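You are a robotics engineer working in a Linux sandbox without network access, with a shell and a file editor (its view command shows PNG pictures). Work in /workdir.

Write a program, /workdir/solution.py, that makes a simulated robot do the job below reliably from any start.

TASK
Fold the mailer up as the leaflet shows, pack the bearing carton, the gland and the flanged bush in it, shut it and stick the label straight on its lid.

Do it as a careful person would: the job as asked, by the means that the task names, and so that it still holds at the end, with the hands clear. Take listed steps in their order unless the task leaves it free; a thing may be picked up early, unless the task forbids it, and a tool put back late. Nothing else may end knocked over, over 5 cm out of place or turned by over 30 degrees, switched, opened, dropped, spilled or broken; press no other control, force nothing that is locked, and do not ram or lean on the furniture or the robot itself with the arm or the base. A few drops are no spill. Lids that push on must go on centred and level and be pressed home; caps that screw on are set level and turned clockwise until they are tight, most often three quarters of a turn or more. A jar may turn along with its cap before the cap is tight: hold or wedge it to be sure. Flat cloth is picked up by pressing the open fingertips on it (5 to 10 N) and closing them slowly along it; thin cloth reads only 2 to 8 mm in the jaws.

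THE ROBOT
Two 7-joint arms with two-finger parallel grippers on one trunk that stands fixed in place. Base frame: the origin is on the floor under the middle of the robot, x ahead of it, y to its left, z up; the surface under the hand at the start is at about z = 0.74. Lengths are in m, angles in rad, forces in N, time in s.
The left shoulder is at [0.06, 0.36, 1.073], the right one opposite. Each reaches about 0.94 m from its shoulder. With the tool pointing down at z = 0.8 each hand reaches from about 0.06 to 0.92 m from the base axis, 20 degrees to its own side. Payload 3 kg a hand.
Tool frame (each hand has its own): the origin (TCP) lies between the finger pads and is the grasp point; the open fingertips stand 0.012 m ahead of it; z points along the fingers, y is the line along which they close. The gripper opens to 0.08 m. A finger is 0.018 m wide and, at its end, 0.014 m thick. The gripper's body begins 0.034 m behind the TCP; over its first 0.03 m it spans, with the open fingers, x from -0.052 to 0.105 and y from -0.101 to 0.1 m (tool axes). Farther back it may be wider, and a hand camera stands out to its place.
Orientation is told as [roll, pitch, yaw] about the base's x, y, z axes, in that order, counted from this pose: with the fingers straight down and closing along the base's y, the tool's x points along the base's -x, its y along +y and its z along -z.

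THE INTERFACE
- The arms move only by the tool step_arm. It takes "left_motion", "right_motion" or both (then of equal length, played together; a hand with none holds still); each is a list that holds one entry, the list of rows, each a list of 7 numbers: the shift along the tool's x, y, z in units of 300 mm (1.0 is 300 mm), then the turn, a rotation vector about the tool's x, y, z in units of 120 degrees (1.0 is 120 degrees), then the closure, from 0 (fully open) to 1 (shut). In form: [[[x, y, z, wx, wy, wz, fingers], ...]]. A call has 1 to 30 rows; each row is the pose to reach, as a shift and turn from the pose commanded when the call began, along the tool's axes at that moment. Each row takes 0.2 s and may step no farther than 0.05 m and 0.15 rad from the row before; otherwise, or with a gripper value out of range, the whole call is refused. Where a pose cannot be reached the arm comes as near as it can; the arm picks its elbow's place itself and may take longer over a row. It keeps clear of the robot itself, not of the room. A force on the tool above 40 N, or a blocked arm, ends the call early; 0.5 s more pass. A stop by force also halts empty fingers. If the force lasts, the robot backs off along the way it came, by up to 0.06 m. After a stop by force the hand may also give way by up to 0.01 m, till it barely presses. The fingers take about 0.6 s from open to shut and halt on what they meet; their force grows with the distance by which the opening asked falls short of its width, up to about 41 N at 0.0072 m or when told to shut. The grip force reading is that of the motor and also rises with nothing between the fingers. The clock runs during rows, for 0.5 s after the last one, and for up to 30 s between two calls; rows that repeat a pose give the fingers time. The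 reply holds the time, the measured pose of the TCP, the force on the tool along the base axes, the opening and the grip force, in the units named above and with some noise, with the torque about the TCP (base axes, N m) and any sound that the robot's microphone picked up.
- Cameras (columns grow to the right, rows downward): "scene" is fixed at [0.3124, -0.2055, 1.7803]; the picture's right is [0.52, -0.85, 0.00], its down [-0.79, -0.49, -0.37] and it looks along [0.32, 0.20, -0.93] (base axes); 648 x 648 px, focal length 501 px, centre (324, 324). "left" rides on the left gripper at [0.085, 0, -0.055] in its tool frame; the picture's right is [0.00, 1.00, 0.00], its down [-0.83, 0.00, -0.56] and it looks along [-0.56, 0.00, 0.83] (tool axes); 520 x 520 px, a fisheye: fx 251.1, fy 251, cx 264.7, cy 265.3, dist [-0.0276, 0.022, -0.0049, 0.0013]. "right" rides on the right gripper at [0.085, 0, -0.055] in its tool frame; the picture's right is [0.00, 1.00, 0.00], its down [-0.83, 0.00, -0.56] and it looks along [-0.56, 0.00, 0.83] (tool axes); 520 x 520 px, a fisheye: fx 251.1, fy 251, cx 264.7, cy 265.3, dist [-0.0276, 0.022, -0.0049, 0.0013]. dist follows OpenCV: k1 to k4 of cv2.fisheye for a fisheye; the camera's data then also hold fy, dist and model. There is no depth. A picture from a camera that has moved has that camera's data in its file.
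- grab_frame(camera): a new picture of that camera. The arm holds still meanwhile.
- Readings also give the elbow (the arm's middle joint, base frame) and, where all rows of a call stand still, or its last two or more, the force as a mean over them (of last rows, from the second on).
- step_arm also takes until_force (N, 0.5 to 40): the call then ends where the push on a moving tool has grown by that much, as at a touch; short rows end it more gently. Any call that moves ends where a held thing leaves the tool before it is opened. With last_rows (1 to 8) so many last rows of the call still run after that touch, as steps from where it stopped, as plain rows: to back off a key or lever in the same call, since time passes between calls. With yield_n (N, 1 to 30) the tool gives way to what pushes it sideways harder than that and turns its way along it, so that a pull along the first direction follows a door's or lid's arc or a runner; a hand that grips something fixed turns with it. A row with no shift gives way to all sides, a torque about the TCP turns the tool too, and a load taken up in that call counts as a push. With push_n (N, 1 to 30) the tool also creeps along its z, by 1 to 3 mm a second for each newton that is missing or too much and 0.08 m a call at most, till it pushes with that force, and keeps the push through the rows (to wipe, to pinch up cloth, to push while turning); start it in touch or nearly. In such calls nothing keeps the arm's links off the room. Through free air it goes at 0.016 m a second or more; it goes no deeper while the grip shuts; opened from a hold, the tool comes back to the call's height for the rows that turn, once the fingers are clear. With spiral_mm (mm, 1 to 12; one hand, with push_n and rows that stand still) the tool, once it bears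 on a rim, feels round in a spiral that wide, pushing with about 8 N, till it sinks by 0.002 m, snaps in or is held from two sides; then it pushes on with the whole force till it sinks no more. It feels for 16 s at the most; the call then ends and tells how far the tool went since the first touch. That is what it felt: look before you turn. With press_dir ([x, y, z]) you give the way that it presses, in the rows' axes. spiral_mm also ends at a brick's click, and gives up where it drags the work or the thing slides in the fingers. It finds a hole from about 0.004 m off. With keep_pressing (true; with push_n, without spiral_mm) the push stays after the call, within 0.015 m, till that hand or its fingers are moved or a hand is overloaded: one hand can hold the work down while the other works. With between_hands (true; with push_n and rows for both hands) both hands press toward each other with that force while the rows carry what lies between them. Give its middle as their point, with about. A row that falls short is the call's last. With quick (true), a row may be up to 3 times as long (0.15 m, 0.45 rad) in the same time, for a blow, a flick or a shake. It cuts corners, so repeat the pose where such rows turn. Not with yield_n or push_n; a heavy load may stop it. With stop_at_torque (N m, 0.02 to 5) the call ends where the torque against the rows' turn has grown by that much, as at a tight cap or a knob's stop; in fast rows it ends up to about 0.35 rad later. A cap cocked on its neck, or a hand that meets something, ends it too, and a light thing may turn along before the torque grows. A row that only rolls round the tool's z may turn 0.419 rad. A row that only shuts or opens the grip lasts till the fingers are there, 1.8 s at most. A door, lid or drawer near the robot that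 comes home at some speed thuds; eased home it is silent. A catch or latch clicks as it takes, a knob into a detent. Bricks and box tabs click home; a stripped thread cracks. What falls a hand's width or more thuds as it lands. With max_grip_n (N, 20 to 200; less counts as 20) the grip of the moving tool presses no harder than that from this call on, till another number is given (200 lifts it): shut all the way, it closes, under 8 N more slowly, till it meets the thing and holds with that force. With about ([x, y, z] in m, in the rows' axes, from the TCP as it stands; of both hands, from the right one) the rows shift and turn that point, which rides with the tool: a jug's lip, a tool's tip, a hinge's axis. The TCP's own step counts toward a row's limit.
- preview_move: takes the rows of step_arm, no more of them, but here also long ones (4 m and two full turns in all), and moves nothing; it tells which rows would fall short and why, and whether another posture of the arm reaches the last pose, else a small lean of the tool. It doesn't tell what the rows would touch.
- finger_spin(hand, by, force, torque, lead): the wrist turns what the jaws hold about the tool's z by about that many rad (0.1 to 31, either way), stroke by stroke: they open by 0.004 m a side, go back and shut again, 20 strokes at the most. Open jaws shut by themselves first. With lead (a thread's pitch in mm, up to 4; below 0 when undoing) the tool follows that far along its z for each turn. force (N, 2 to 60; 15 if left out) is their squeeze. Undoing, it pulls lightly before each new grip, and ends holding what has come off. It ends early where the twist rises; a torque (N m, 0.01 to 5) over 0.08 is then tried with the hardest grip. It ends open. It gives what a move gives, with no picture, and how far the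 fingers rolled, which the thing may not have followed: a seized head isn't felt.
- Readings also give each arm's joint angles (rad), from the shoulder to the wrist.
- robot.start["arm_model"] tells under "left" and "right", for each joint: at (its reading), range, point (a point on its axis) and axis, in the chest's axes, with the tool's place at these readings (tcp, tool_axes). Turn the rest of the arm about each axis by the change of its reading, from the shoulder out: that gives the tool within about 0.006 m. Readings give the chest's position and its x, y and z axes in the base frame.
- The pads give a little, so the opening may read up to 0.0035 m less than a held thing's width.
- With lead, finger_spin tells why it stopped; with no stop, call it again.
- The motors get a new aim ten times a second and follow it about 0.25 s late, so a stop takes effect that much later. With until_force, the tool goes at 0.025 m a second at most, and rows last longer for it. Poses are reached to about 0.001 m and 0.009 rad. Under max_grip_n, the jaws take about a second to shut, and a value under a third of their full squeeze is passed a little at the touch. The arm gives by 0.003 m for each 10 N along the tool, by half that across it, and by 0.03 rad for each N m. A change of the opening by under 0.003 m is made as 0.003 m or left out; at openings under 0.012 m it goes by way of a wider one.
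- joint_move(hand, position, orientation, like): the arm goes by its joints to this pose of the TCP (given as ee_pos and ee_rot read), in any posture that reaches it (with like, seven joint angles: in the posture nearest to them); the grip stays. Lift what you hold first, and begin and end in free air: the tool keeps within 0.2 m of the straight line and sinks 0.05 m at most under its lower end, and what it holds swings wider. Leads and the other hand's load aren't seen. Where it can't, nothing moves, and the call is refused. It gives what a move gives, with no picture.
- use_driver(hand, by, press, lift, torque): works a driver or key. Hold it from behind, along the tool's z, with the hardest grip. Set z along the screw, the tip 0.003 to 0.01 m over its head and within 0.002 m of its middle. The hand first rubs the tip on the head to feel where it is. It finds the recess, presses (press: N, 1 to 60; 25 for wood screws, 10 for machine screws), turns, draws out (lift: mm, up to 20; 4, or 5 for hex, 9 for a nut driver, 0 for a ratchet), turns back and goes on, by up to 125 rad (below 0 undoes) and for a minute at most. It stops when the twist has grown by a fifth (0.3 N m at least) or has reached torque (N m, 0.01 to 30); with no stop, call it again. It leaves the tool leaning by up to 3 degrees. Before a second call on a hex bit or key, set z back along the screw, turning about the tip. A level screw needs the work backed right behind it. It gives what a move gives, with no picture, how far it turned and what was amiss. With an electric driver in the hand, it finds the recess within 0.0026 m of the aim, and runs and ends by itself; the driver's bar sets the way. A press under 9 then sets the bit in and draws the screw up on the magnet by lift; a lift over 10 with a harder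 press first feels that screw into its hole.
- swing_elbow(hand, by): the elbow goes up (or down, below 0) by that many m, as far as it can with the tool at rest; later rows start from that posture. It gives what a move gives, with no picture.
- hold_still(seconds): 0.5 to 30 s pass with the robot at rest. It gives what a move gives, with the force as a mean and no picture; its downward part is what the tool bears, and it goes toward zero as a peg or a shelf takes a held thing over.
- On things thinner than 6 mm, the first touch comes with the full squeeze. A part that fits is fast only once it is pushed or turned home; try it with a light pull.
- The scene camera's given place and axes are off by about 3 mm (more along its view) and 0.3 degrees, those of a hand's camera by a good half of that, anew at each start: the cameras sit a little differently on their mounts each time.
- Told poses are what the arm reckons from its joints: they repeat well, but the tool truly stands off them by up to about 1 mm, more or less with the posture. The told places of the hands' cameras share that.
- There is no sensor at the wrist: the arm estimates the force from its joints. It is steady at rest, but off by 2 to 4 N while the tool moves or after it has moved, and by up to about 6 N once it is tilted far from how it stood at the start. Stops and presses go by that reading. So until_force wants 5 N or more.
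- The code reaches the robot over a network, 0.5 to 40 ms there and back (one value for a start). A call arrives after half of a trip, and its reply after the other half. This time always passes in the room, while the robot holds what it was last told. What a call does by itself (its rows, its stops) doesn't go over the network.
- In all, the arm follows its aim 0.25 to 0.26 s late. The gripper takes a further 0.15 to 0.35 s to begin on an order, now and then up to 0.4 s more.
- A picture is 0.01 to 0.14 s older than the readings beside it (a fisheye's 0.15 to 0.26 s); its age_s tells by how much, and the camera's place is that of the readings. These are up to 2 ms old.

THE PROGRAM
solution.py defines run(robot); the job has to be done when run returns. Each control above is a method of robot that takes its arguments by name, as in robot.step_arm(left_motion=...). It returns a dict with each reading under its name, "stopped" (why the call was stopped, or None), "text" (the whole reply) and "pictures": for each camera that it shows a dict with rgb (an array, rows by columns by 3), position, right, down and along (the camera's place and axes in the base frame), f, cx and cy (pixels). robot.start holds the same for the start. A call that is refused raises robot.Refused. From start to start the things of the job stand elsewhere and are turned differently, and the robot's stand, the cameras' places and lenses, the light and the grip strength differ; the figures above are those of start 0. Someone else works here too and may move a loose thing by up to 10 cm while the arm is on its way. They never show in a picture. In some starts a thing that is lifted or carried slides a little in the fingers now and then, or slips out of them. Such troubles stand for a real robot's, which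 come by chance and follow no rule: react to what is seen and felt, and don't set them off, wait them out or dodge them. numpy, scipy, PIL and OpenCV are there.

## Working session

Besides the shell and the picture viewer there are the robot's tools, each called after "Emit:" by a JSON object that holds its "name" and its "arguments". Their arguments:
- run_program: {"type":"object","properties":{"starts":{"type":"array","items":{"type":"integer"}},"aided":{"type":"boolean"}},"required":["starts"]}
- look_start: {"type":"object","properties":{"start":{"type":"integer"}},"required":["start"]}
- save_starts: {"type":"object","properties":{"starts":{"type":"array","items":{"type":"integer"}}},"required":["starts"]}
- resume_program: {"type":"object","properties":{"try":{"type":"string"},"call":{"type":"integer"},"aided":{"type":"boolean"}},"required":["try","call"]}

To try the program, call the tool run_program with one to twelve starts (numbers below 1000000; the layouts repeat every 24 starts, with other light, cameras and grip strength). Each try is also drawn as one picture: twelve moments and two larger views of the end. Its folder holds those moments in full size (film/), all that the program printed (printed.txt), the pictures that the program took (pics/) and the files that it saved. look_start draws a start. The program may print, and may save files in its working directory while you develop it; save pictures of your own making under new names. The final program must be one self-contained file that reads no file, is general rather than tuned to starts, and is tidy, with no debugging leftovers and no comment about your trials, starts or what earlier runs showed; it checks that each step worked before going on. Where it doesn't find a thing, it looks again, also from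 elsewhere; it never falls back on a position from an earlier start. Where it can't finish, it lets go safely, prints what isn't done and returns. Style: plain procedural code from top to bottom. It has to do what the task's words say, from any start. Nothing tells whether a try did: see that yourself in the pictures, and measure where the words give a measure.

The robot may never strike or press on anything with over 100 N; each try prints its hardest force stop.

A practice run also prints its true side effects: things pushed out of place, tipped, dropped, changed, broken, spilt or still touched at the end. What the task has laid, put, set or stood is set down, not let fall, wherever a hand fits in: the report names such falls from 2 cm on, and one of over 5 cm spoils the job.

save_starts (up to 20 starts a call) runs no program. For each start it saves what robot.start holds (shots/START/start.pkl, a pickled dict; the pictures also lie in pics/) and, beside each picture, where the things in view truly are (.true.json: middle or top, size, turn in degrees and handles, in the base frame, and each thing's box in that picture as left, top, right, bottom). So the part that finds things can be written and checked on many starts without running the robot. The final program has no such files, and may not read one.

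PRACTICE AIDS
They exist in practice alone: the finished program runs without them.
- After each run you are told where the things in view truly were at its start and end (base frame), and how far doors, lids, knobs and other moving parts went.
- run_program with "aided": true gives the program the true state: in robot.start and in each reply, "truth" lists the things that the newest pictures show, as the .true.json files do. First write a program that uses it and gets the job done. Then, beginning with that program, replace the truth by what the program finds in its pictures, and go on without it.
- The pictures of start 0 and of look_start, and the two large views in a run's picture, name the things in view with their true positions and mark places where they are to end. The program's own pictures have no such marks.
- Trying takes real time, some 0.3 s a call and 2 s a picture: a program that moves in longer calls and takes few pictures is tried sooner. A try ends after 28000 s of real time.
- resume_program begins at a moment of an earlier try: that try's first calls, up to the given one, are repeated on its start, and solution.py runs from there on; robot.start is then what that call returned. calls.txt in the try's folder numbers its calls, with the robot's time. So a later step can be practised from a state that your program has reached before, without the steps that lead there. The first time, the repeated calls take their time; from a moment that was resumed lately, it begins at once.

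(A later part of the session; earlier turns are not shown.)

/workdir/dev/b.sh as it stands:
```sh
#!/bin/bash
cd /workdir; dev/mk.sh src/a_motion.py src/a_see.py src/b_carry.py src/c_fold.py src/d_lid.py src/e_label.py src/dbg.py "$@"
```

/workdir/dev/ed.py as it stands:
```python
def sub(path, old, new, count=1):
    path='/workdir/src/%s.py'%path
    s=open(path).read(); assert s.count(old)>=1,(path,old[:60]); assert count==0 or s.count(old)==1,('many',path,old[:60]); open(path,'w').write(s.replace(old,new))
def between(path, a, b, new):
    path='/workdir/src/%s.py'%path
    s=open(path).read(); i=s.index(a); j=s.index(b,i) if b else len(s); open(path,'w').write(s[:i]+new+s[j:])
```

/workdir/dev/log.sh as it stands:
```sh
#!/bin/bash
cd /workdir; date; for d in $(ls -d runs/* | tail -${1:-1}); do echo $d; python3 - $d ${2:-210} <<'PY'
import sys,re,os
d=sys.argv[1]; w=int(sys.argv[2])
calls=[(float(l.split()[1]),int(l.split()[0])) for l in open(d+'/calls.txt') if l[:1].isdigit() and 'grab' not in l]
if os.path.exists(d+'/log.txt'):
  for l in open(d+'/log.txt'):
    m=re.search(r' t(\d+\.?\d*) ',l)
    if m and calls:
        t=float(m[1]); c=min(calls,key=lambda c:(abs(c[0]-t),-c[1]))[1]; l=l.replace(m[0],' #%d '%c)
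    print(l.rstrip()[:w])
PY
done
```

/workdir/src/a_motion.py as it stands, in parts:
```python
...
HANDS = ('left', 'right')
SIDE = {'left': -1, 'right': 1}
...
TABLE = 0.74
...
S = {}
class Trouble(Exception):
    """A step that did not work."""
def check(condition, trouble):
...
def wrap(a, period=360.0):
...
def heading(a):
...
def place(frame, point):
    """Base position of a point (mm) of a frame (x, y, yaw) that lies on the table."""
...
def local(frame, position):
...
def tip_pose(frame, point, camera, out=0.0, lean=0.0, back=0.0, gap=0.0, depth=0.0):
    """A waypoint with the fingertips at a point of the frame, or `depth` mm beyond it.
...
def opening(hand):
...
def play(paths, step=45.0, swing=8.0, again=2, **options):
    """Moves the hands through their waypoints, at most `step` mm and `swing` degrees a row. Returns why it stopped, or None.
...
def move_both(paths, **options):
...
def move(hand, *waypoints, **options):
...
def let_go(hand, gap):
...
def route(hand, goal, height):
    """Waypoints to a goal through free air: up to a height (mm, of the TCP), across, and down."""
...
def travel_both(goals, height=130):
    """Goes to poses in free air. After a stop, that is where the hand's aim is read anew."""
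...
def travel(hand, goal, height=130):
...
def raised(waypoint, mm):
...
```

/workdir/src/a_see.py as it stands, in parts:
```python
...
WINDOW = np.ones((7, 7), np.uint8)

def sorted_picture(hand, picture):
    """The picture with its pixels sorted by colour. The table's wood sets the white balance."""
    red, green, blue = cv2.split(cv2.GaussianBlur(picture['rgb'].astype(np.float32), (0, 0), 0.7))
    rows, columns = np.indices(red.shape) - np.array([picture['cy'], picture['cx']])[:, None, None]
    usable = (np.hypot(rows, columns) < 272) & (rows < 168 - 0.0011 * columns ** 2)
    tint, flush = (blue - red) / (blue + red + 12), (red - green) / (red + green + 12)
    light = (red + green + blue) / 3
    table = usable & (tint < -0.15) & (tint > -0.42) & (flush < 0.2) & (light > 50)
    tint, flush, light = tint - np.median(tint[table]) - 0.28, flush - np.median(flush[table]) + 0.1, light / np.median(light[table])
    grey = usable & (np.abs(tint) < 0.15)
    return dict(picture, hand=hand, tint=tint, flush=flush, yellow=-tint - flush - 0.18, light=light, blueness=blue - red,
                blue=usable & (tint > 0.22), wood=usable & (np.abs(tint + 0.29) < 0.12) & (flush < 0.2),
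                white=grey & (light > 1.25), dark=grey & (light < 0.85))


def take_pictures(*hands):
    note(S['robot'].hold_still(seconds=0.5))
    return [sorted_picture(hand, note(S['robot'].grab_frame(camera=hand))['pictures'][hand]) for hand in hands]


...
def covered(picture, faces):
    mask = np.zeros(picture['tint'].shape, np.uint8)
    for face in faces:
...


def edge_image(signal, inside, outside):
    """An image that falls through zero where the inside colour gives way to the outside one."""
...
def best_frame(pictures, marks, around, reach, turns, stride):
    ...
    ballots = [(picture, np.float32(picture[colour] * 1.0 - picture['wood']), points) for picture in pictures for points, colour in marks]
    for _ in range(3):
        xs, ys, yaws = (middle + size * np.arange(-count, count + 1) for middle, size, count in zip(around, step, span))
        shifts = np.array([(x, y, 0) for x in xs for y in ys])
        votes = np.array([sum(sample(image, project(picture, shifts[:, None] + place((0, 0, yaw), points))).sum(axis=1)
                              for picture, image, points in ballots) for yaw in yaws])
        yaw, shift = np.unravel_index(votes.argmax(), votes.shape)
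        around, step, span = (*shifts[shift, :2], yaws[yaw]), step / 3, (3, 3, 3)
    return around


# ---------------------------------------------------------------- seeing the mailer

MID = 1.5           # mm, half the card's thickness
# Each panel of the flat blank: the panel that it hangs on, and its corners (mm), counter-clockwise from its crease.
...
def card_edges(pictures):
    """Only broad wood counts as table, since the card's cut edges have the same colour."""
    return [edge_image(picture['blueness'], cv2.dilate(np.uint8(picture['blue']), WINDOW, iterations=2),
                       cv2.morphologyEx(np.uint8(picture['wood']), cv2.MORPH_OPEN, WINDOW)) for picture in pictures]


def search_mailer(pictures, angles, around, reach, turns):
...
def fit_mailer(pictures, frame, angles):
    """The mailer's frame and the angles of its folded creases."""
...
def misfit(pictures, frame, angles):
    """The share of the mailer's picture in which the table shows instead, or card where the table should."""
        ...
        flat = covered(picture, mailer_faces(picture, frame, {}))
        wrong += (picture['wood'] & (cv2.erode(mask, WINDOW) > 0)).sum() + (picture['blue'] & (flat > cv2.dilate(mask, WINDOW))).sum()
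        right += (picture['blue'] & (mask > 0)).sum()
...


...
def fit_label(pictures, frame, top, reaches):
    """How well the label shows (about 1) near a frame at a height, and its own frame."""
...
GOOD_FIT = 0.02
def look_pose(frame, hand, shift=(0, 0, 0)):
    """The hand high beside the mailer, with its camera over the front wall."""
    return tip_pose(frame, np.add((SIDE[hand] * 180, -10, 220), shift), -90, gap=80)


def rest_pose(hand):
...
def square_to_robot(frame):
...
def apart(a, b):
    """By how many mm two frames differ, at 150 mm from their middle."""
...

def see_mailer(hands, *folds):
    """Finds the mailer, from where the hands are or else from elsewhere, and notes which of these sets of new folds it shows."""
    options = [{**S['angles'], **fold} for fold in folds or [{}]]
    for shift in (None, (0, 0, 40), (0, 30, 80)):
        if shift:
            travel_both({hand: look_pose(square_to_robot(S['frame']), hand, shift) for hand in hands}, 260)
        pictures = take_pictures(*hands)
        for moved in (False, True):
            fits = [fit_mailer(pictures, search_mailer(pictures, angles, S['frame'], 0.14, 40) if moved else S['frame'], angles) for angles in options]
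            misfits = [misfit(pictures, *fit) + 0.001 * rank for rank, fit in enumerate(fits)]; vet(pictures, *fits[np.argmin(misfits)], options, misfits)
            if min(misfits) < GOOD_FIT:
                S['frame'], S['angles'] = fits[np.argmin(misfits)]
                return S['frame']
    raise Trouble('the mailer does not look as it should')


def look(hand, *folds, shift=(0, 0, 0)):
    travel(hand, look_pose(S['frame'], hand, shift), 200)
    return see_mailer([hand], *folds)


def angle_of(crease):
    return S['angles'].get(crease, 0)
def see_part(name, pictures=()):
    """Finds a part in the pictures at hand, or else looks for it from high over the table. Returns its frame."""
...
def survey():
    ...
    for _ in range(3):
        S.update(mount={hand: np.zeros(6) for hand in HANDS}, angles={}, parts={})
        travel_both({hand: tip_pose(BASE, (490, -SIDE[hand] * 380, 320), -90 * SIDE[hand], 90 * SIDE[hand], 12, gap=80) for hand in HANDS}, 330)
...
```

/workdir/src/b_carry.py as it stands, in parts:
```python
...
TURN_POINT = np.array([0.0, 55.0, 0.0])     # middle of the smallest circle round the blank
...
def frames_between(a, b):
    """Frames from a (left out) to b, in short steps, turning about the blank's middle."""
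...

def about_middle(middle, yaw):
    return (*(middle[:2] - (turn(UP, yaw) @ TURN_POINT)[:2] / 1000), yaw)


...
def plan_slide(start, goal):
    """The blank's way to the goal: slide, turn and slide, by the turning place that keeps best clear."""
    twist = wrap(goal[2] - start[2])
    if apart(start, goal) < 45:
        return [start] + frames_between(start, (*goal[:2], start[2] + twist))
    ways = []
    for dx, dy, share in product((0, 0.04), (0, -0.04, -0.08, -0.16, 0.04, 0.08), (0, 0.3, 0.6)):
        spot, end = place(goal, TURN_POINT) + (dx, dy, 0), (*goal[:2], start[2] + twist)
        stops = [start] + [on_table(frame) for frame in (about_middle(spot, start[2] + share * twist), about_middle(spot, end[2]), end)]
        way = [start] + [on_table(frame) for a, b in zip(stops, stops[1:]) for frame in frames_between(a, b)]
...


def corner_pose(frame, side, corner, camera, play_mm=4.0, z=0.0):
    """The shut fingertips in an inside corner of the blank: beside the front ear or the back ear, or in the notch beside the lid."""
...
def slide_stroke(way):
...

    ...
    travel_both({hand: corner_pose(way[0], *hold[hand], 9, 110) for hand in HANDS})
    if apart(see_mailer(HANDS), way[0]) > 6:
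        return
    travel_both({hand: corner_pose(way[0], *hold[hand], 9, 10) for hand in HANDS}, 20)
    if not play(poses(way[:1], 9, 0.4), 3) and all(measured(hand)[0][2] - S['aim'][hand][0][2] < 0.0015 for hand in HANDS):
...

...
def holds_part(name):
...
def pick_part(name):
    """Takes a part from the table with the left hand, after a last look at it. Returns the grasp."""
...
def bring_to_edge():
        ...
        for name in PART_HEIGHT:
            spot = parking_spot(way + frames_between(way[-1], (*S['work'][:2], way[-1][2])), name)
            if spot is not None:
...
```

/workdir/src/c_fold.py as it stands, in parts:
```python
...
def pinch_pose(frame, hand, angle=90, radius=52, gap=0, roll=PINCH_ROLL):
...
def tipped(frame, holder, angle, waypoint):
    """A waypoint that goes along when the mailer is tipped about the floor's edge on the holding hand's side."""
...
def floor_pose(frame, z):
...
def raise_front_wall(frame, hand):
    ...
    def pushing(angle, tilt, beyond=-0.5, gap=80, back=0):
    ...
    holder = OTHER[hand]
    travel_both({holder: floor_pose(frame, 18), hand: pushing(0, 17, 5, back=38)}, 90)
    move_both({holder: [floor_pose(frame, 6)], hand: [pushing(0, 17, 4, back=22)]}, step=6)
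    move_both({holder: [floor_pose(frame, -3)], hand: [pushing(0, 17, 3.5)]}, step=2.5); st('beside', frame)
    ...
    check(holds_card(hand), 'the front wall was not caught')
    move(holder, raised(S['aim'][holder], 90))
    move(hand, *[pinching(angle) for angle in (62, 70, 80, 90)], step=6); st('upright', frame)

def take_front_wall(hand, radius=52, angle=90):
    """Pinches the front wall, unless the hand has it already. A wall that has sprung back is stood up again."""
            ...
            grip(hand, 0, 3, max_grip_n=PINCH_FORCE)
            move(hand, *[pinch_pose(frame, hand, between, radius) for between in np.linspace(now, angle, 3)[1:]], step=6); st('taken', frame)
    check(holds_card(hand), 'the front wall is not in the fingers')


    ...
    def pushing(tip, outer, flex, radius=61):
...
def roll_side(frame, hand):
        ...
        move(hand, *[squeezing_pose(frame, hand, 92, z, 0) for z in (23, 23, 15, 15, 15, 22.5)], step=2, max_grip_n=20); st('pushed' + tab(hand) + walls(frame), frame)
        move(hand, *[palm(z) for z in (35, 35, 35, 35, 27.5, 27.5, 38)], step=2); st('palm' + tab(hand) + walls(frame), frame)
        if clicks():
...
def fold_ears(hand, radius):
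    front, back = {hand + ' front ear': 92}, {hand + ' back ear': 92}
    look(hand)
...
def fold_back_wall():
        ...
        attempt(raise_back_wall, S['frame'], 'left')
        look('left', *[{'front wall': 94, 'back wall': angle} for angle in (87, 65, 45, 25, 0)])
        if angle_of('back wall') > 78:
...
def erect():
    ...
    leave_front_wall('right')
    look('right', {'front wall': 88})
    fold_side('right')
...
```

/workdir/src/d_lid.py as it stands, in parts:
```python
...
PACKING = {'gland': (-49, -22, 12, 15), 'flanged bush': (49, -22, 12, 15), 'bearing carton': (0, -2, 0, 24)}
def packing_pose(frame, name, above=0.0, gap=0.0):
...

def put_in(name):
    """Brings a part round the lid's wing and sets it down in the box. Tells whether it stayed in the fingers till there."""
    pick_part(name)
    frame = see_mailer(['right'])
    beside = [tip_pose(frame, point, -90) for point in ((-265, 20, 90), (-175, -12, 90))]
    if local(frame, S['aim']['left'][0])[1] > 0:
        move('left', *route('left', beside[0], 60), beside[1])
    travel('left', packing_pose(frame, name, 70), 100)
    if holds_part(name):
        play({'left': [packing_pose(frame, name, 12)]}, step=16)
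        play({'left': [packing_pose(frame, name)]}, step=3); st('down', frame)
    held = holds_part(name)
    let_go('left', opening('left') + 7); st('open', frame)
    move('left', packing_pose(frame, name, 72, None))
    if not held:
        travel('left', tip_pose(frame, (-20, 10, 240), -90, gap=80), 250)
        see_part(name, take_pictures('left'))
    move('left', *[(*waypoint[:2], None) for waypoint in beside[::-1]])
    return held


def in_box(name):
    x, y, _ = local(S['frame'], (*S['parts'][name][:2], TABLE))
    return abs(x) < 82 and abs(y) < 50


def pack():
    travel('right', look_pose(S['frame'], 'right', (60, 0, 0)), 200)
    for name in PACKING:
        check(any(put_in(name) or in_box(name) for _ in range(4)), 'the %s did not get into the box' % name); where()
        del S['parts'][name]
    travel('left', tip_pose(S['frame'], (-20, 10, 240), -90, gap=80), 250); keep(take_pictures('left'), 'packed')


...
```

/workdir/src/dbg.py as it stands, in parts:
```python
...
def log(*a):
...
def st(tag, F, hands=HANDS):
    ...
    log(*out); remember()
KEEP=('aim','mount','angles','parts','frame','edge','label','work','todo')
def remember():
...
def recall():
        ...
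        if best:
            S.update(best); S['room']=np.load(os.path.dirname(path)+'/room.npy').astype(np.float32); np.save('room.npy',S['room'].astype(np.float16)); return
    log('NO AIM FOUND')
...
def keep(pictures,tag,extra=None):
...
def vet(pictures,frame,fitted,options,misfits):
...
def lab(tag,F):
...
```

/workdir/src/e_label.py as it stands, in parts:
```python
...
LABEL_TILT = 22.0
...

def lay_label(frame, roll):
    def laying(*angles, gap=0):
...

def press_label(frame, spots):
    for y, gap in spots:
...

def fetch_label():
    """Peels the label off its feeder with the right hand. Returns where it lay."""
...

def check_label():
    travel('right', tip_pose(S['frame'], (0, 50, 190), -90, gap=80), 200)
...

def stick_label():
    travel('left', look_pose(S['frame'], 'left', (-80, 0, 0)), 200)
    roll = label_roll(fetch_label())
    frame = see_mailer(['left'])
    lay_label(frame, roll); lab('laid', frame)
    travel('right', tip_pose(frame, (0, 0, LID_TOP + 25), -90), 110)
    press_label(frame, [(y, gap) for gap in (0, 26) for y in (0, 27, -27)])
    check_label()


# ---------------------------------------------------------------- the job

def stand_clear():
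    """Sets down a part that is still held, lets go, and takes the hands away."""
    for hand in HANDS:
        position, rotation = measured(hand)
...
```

```bash
cd /workdir && python3 - <<'E'
import sys; sys.path.insert(0,'dev')
from ed import *
sub('a_see','''    """Only broad wood counts as table, since the card's cut edges have the same colour."""
    return [edge_image(picture['blueness'], cv2.dilate(np.uint8(picture['blue']), WINDOW, iterations=2),
                       cv2.morphologyEx(np.uint8(picture['wood']), cv2.MORPH_OPEN, WINDOW)) for picture in pictures]
''','''    return [edge_image(picture['blueness'], cv2.dilate(np.uint8(picture['blue']), WINDOW, iterations=2), picture['table']) for picture in pictures]
''')
between('a_see','def sorted_picture(','def take_pictures(','''def sorted_picture(hand, picture):
    """The picture with its pixels sorted by colour. The table's wood sets the white balance.

    Only broad wood counts as table, since the card's cut edges have the same colour.
    """
    red, green, blue = cv2.split(cv2.GaussianBlur(picture['rgb'].astype(np.float32), (0, 0), 0.7))
    rows, columns = np.indices(red.shape) - np.array([picture['cy'], picture['cx']])[:, None, None]
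    usable = (np.hypot(rows, columns) < 272) & (rows < 168 - 0.0011 * columns ** 2)
    tint, flush = (blue - red) / (blue + red + 12), (red - green) / (red + green + 12)
    light = (red + green + blue) / 3
    brown = usable & (tint < -0.15) & (tint > -0.42) & (flush < 0.2) & (light > 50)
    tint, flush, light = tint - np.median(tint[brown]) - 0.28, flush - np.median(flush[brown]) + 0.1, light / np.median(light[brown])
    grey, wood = usable & (np.abs(tint) < 0.15), usable & (np.abs(tint + 0.29) < 0.12) & (flush < 0.2)
    return dict(picture, hand=hand, yellow=-tint - flush - 0.18, light=light, blueness=blue - red, blue=usable & (tint > 0.22),
                wood=wood, table=cv2.morphologyEx(np.uint8(wood), cv2.MORPH_OPEN, WINDOW) > 0,
                white=grey & (light > 1.25), dark=grey & (light < 0.85))


''')
sub('a_see',"np.zeros(picture['tint'].shape, np.uint8)","np.zeros(picture['light'].shape, np.uint8)")
sub('a_see',"wrong += (picture['wood'] & (cv2","wrong += (picture['table'] & (cv2")
sub('a_see',"(SIDE[hand] * 180, -10, 220)","(SIDE[hand] * 180, -25, 220)")
between('a_see','def see_mailer(','def look(','''def see_mailer(hands, *folds):
    """Finds the mailer, from where the hands are or else from elsewhere, and notes which of these sets of new folds it shows."""
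    options = [{**S['folds'], **fold} for fold in folds or [{}]]
    for shift in (None, (0, 0, 40), (0, 30, 80)):
        if shift:
            travel_both({hand: (*look_pose(square_to_robot(S['frame']), hand, shift)[:2], None) for hand in hands}, 260)
        pictures = take_pictures(*hands)
        for moved in (False, True):
            fits = [fit_mailer(pictures, search_mailer(pictures, angles, S['frame'], 0.14, 40) if moved else S['frame'], angles) for angles in options]
            misfits = [misfit(pictures, *fit) + 0.001 * rank for rank, fit in enumerate(fits)]
            best = np.argmin(misfits); vet(pictures, *fits[best], options, misfits)
            if misfits[best] < GOOD_FIT:
                S.update(frame=fits[best][0], angles=fits[best][1], folds=options[best])
                return S['frame']
    raise Trouble('the mailer does not look as it should')


def has_moved(*hands):
    return apart(S['frame'], see_mailer(hands)) > 7


''')
sub('a_see',"angles={}, parts={})","folds={}, angles={}, parts={})")
sub('dbg',"KEEP=('aim','mount','angles',","KEEP=('aim','mount','angles','folds',")
sub('b_carry',"""    if apart(see_mailer(HANDS), way[0]) > 6:
        return
    travel_both({hand: corner_pose(way[0], *hold[hand], 9, 10) for hand in HANDS}, 20)""","""    if has_moved(*HANDS):
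        return
    travel_both({hand: corner_pose(way[0], *hold[hand], 9, 10) for hand in HANDS}, 120)""")
sub('c_fold',"""    travel_both({holder: floor_pose(frame, 18), hand: pushing(0, 17, 5, back=38)}, 90)
""","""    start = {holder: floor_pose(frame, 18), hand: pushing(0, 17, 5, back=38)}
    travel_both({key: raised(pose, 70) for key, pose in start.items()}, 120)
    check(not has_moved(*HANDS), 'the mailer has moved')
    move_both({key: [pose] for key, pose in start.items()})
""")
sub('c_fold',"""    move(holder, raised(S['aim'][holder], 90))
""","""    travel(holder, look_pose(S['work'], holder), 130)
""")
sub('c_fold',"""np.linspace(now, angle, 3)[1:]], step=6); st('taken', frame)
""","""np.linspace(now, angle, 3)[1:]], step=6); st('taken', frame)
            S['folds']['front wall'] = 90
""")
sub('c_fold',"{hand + ' front ear': 92}, {hand + ' back ear': 92}","{hand + ' front ear': 88}, {hand + ' back ear': 88}")
sub('c_fold',"{'front wall': 94, 'back wall': angle} for angle in (87, 65, 45, 25, 0)","{'back wall': angle} for angle in (88, 65, 45, 25, 0)")
sub('c_fold',"look('right', {'front wall': 88})","look('right')")
between('d_lid','def put_in(','def in_box(','''def put_in(name):
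    """Brings a part round the lid's wing and sets it down in the box. Tells whether it stayed in the fingers till there."""
    travel('right', look_pose(S['frame'], 'right', (60, 0, 0)), 260)
    pick_part(name)
    see_mailer(['right'])
    for height in (60, 270, 270):
        frame = S['frame']
        beside = [(*tip_pose(frame, point, -90)[:2], None) for point in ((-265, 20, 90), (-175, -12, 90))]
        if local(frame, S['aim']['left'][0])[1] > 0 or height > 60:
            move('left', *route('left', beside[0], height), beside[1])
        travel('left', packing_pose(frame, name, 70), 100)
        if not has_moved('right'):
            break
    if holds_part(name):
        play({'left': [packing_pose(frame, name, 12)]}, step=16)
        play({'left': [packing_pose(frame, name)]}, step=3); st('down', frame)
    held = holds_part(name)
    let_go('left', opening('left') + 7)
    move('left', packing_pose(frame, name, 72, None), *beside[::-1])
    if not held:
        travel('left', tip_pose(frame, (-20, 10, 240), -90, gap=80), 260)
        see_part(name, take_pictures('left'))
        travel('left', beside[0], 260)
    return held


''')
sub('d_lid',"""    travel('right', look_pose(S['frame'], 'right', (60, 0, 0)), 200)
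    for name in PACKING:""","""    for name in PACKING:""")
sub('d_lid',"""    travel('left', tip_pose(S['frame'], (-20, 10, 240), -90, gap=80), 250); keep(take_pictures('left'), 'packed')
""","")
sub('d_lid',"""    see_mailer(['right'])
    take_front_wall('left', 50, 88.5)
    frame = S['frame']
""","""    for _ in range(3):
        travel('left', pinch_pose(S['frame'], 'left', 90, 90, 30), 100)
        if not has_moved('right'):
            break
        travel('left', look_pose(S['frame'], 'left'), 270)
    take_front_wall('left', 50, 88.5)
    if apart(S['frame'], S['work']) > 25:
        travel('right', look_pose(S['work'], 'right', (60, 0, 40)), 270)
        move('left', *[pinch_pose(frame, 'left', 88.5, 50.5) for frame in frames_between(S['frame'], near(S['work'], S['frame']))], step=12, swing=3)
        S['frame'] = S['work']
        see_mailer(['right'])
    frame = S['frame']
""")
sub('b_carry',"def about_middle(","""def near(frame, other):
    \"\"\"The frame, with its yaw counted within half a turn of the other's.\"\"\"
    return frame[0], frame[1], other[2] + wrap(frame[2] - other[2])


def about_middle(""")
sub('b_carry',"""    twist = wrap(goal[2] - start[2])
    if apart(start, goal) < 45:
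        return [start] + frames_between(start, (*goal[:2], start[2] + twist))
    ways = []
    for dx, dy, share in product((0, 0.04), (0, -0.04, -0.08, -0.16, 0.04, 0.08), (0, 0.3, 0.6)):
        spot, end = place(goal, TURN_POINT) + (dx, dy, 0), (*goal[:2], start[2] + twist)
""","""    end, twist = near(goal, start), wrap(goal[2] - start[2])
    if apart(start, goal) < 45:
        return [start] + frames_between(start, end)
    ways = []
    for dx, dy, share in product((0, 0.04), (0, -0.04, -0.08, -0.16, 0.04, 0.08), (0, 0.3, 0.6)):
        spot = place(goal, TURN_POINT) + (dx, dy, 0)
""")
sub('b_carry',"(*S['work'][:2], way[-1][2])","near(S['work'], way[-1])")
between('e_label','def lay_label(','def press_label(','''def lay_label(roll):
    """Sets the label's far edge on the lid, lays it down from there, and draws the fingers off its near edge."""
    def laying(*angles, gap=0):
        return label_pose(S['frame'], roll, label_edge(LID_MIDDLE + LABEL_LENGTH / 2, LID_TOP, *angles), gap)
    upright = 90 - LABEL_TILT
    for _ in range(3):
        travel('right', raised(laying(upright, upright, upright), 30), 185)
        if not has_moved('right'):
            break
    move('right', raised(laying(upright, upright, upright), 10), step=10)
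    for angles in ((upright, upright, upright), (upright, 58, 45), (upright, 45, 20), (upright, 25, 0), (upright, 2, 0)):
        move('right', laying(*angles), step=6)
    move('right', *[laying(upright, 2, 0, gap=gap) for gap in (14, 14, 30, 30)])
    move('right', laying(52, 2, 0, gap=30), step=5)
    position, rotation, _ = S['aim']['right']
    move('right', (position + heading(S['frame'][2] - 90) * 0.025, rotation, 60), step=5)
    move('right', raised(S['aim']['right'], 40))


''')
between('e_label','def press_label(','def fetch_label(','''def press_label(frame):
    travel('right', tip_pose(frame, (0, 0, LID_TOP + 25), -90), 110)
    for gap, y in product((0, 26), (0, 27, -27)):
        down = [tip_pose(frame, (0, LID_MIDDLE + y, LID_TOP + z), -90, gap=gap) for z in (4, 1, -1, -3, -5, -7, -7, 4)]
        move('right', *down, step=12)


''')
between('e_label','def check_label(','# ---------------------------------------------------------------- the job','''def stick_label():
    travel('left', rest_pose('left'), 250)
    lay_label(label_roll(fetch_label())); lab('laid', S['frame'])
    for _ in range(3):
        press_label(S['frame'])
        travel('right', tip_pose(S['frame'], (0, 50, 190), -90, gap=80), 200)
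        if not has_moved('right'):
            break
    middle = (*place(S['frame'], (0, LID_MIDDLE, 0))[:2], S['frame'][2])
    pictures = take_pictures('right'); keep(pictures, 'onlid')
    score, label = fit_label(pictures, middle, LID_TOP, (14, 10, 7, 5, 3, 2)); log('on lid %.2f' % score, np.round(local(middle, (*label[:2], TABLE)), 1), round(label[2] - middle[2], 1)); lab('pressed', S['frame'])
    check(score > 0.8 and abs(label[2] - middle[2]) < 8, 'the label does not lie straight on the lid')


''')
E
sed -i 's/^            S.update(best); /            S.update(best); S.setdefault("folds",dict(S["angles"])); /' src/dbg.py
cat > src/t9.py <<'E'
E
dev/b.sh && sed -n '268,290p' runs/093_start25/calls.txt | tr '\n' ';'
```

```text
268 478.2 s step_arm;269 482.3 s step_arm;270 483.4 s hold_still;271 483.4 s grab_frame;272 483.4 s grab_frame;273 485.4 s step_arm;274 487.7 s step_arm;275 488.6 s step_arm;276 489.6 s hold_still;277 489.7 s grab_frame;278 492.6 s step_arm;279 494.4 s step_arm;280 496.1 s step_arm;281 497.8 s step_arm;282 500.0 s step_arm;283 500.9 s step_arm;284 502.0 s step_arm;285 503.4 s step_arm;286 504.1 s step_arm;287 505.1 s hold_still;288 505.1 s grab_frame;289 506.2 s hold_still;290 506.2 s grab_frame;
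```

Emit:
{"name": "resume_program", "arguments": {"try": "093_start25", "call": 272, "aided": true}}

```text
start 25: the program ran to its end; ended at 555 s after 50 calls; force stops 0; side effects: none; picture: runs/094_start25/film.png
truly, at the start (base frame, m): mailer middle [0.58, -0.236, 0.741], turned -8.0 degrees; bearing carton middle [0.45, 0.166, 0.748], turned -34.0 degrees; mailer inside top [0.58, -0.232, 0.743], turned -8.0 degrees; gland middle [0.652, 0.284, 0.748], turned 131.0 degrees; flanged bush middle [0.396, 0.071, 0.749], turned 149.0 degrees; label middle [0.435, -0.415, 0.815], turned -119.0 degrees; mailer front wall middle [0.567, -0.326, 0.741], turned to 0.0 degrees (shut 90.0, open 0.0); label feeder middle [0.473, -0.436, 0.777], turned -119.0 degrees; mailer right front ear middle [0.687, -0.342, 0.741], turned to -0.0 degrees (shut 90.0, open 0.0); mailer left front ear middle [0.447, -0.308, 0.741], turned to -0.0 degrees (shut 90.0, open 0.0); mailer tuck flap middle [0.617, 0.029, 0.741], turned to -0.0 degrees (shut 90.0, open 0.0); mailer right outer wall middle [0.709, -0.254, 0.741], turned to -0.0 degrees (shut 90.0, open 0.0); mailer left outer wall middle [0.45, -0.218, 0.741], turned to -0.0 degrees (shut 90.0, open 0.0); mailer back wall middle [0.592, -0.145, 0.741], turned to -0.0 degrees (shut 90.0, open 0.0); mailer right wall top middle [0.745, -0.259, 0.741], turned to 0.0 degrees (shut 90.0, open 0.0); mailer left wall top middle [0.414, -0.212, 0.741], turned to 0.0 degrees (shut 90.0, open 0.0)
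truly, at the end (base frame, m): mailer middle [0.538, 0.11, 0.741], turned -116.0 degrees; bearing carton middle [0.533, 0.111, 0.751], turned -27.0 degrees; mailer inside top [0.541, 0.108, 0.743], turned -116.0 degrees; gland middle [0.534, 0.167, 0.751], turned 125.0 degrees; flanged bush middle [0.492, 0.074, 0.752], turned 166.0 degrees; label middle [0.538, 0.109, 0.806], turned -115.0 degrees; label feeder middle [0.473, -0.436, 0.777], turned -119.0 degrees; mailer left wall top middle [0.579, 0.195, 0.807], turned to 80.1 degrees (shut 90.0, open 0.0); mailer left outer wall middle [0.58, 0.198, 0.774], turned to 89.7 degrees (shut 90.0, open 0.0); mailer left inner wall middle [0.577, 0.192, 0.776], turned to 99.2 degrees (shut 90.0, open 0.0); mailer left lid wing middle [0.574, 0.183, 0.781], turned to 103.0 degrees (shut 90.0, open 0.0); mailer left back ear middle [0.608, 0.181, 0.772], turned to 89.5 degrees (shut 90.0, open 0.0); mailer front wall middle [0.484, 0.135, 0.774], turned to 89.3 degrees (shut 90.0, open 0.0); mailer tuck flap middle [0.487, 0.134, 0.773], turned to 88.1 degrees (shut 90.0, open 0.0); mailer lid middle [0.538, 0.109, 0.804], turned to 91.5 degrees (shut 90.0, open 0.0); mailer back wall middle [0.591, 0.084, 0.774], turned to 90.8 degrees (shut 90.0, open 0.0)
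truly, parts that move: mailer front wall turns from 90 (shut) to 0 (open) degrees: 0 at the start, 0 to 92.3 on the way, 89.3 at the end; mailer right front ear turns from 90 (shut) to 0 (open) degrees: -0 at the start, -0 to 170 on the way, 89.5 at the end; mailer left front ear turns from 90 (shut) to 0 (open) degrees: -0 at the start, -0 to 167.5 on the way, 89.5 at the end; mailer tuck flap turns from 90 (shut) to 0 (open) degrees: -0 at the start, -0 to 108.8 on the way, 88.1 at the end; mailer right outer wall turns from 90 (shut) to 0 (open) degrees: -0 at the start, -0 to 90.4 on the way, 89.6 at the end; mailer left outer wall turns from 90 (shut) to 0 (open) degrees: -0 at the start, -0 to 90.4 on the way, 89.7 at the end; mailer back wall turns from 90 (shut) to 0 (open) degrees: -0 at the start, -0 to 91.2 on the way, 90.8 at the end; mailer right wall top turns from 90 (shut) to 0 (open) degrees: 0 at the start, 0 to 86.6 on the way, 86.5 at the end
The mailer is folded, packed, shut and labelled.
```

```bash
cd /workdir && dev/log.sh 1 200
```

```text
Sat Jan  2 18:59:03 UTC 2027
runs/094_start25
v01 label 1.00 [   0.436   -0.415 -119.067] err(-0.8 0.7 -0.1)
share 0.035267856
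label taken #289 g0.3 ([519.0, 151.7, 142.0], -3.5, 70, [0.844, 0.919]) 90.6
v03 r #293 fit 1 err(-0.5 -1.9 0.0) moved 0.7 lwt=91/80 liw=90/99 lw=95/103 rw=95/103
label laid #305 g60.5 ([0.3, 0.5, 67.0], 0.5, 2, [0.805, 0.808]) 90.5
v04 r #315 fit 1 err(-0.3 -0.3 -0.0) moved 3.8 lwt=91/80 liw=90/99 lw=95/103 rw=95/103
on lid 1.00 [-0.5  0.1  0. ] 0.1
label pressed #319 g79.8 ([0.4, 0.5, 66.0], 0.5, 2, [0.804, 0.808]) 91.5
== STAGE done, 0 left #319 M(0.3 0.3 0.0)
```

View /workdir/runs/094_start25/film.png

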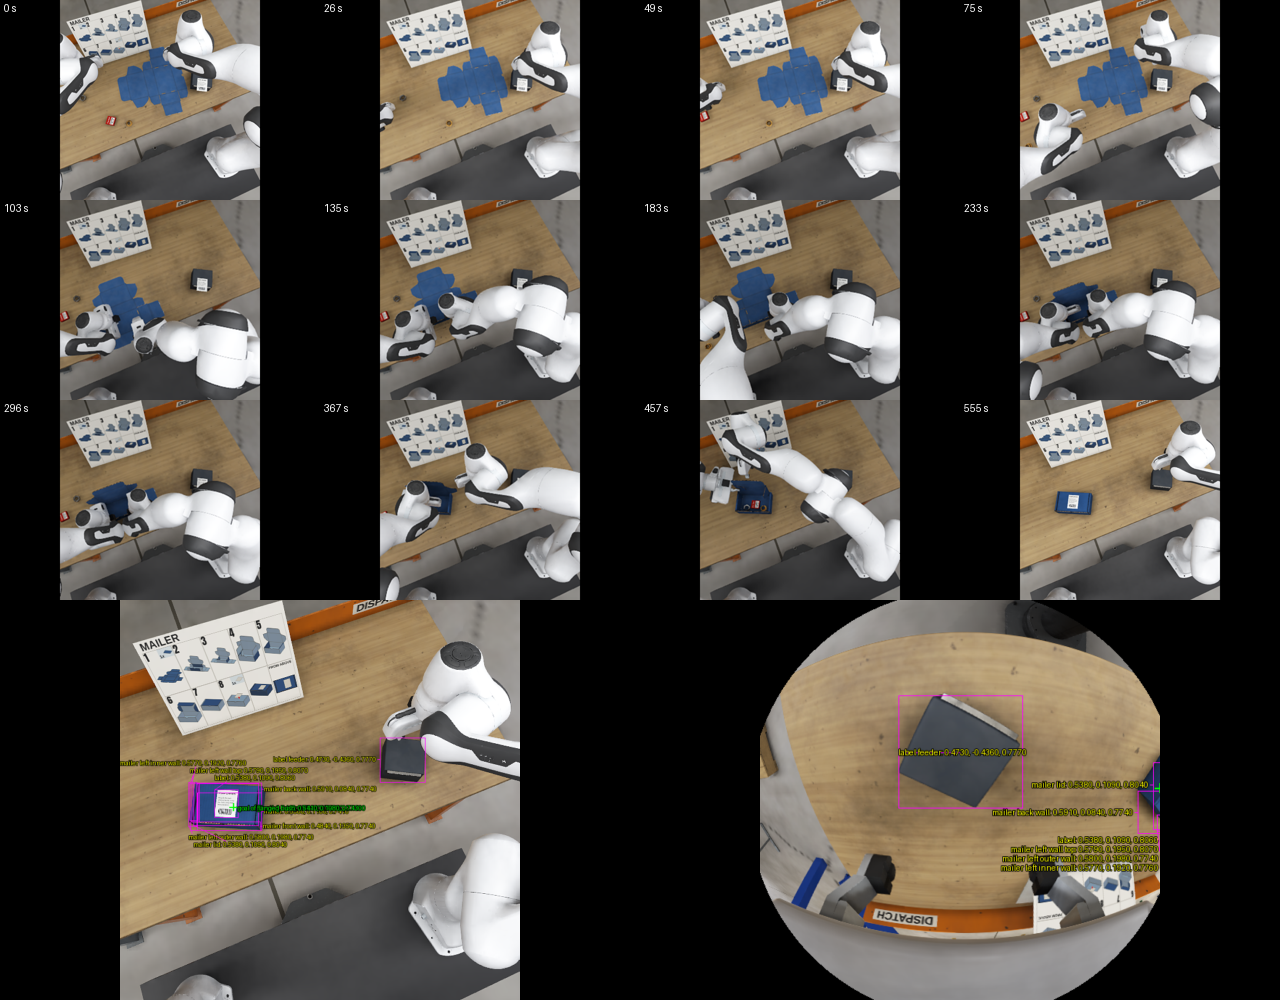

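```bash
cd /workdir && python3 - <<'E'
import sys; sys.path.insert(0,'dev')
from ed import *
sub('c_fold',"(35, 35, 35, 35, 27.5, 27.5, 38)","(35, 35, 35, 35, 26, 26, 26, 38)")
E
cat > dev/brief.sh <<'E'
#!/bin/bash
cd /workdir; dev/log.sh ${1:-1} ${2:-190} | grep -E "^(Sat|Sun|runs|STOP|TROUBLE|ATTEMPT|trouble|edge|hold|palm|off fw|label pr|on lid|parts|tipped.*tilt[0-5]|upright)|VISION OFF|moved [0-9][0-9]|thud|crack" | sed -E 's/ F\([-0-9 ]*\) g/ g/g; s/\(the readings.*\[\]//' | awk '/^parts/{p=$0;next} /^runs/{if(p)print p;p=""} {print} END{if(p)print p}'
E
chmod +x dev/brief.sh; dev/b.sh; cp src/*.py bak/c10/
```

```text
(no output)
```

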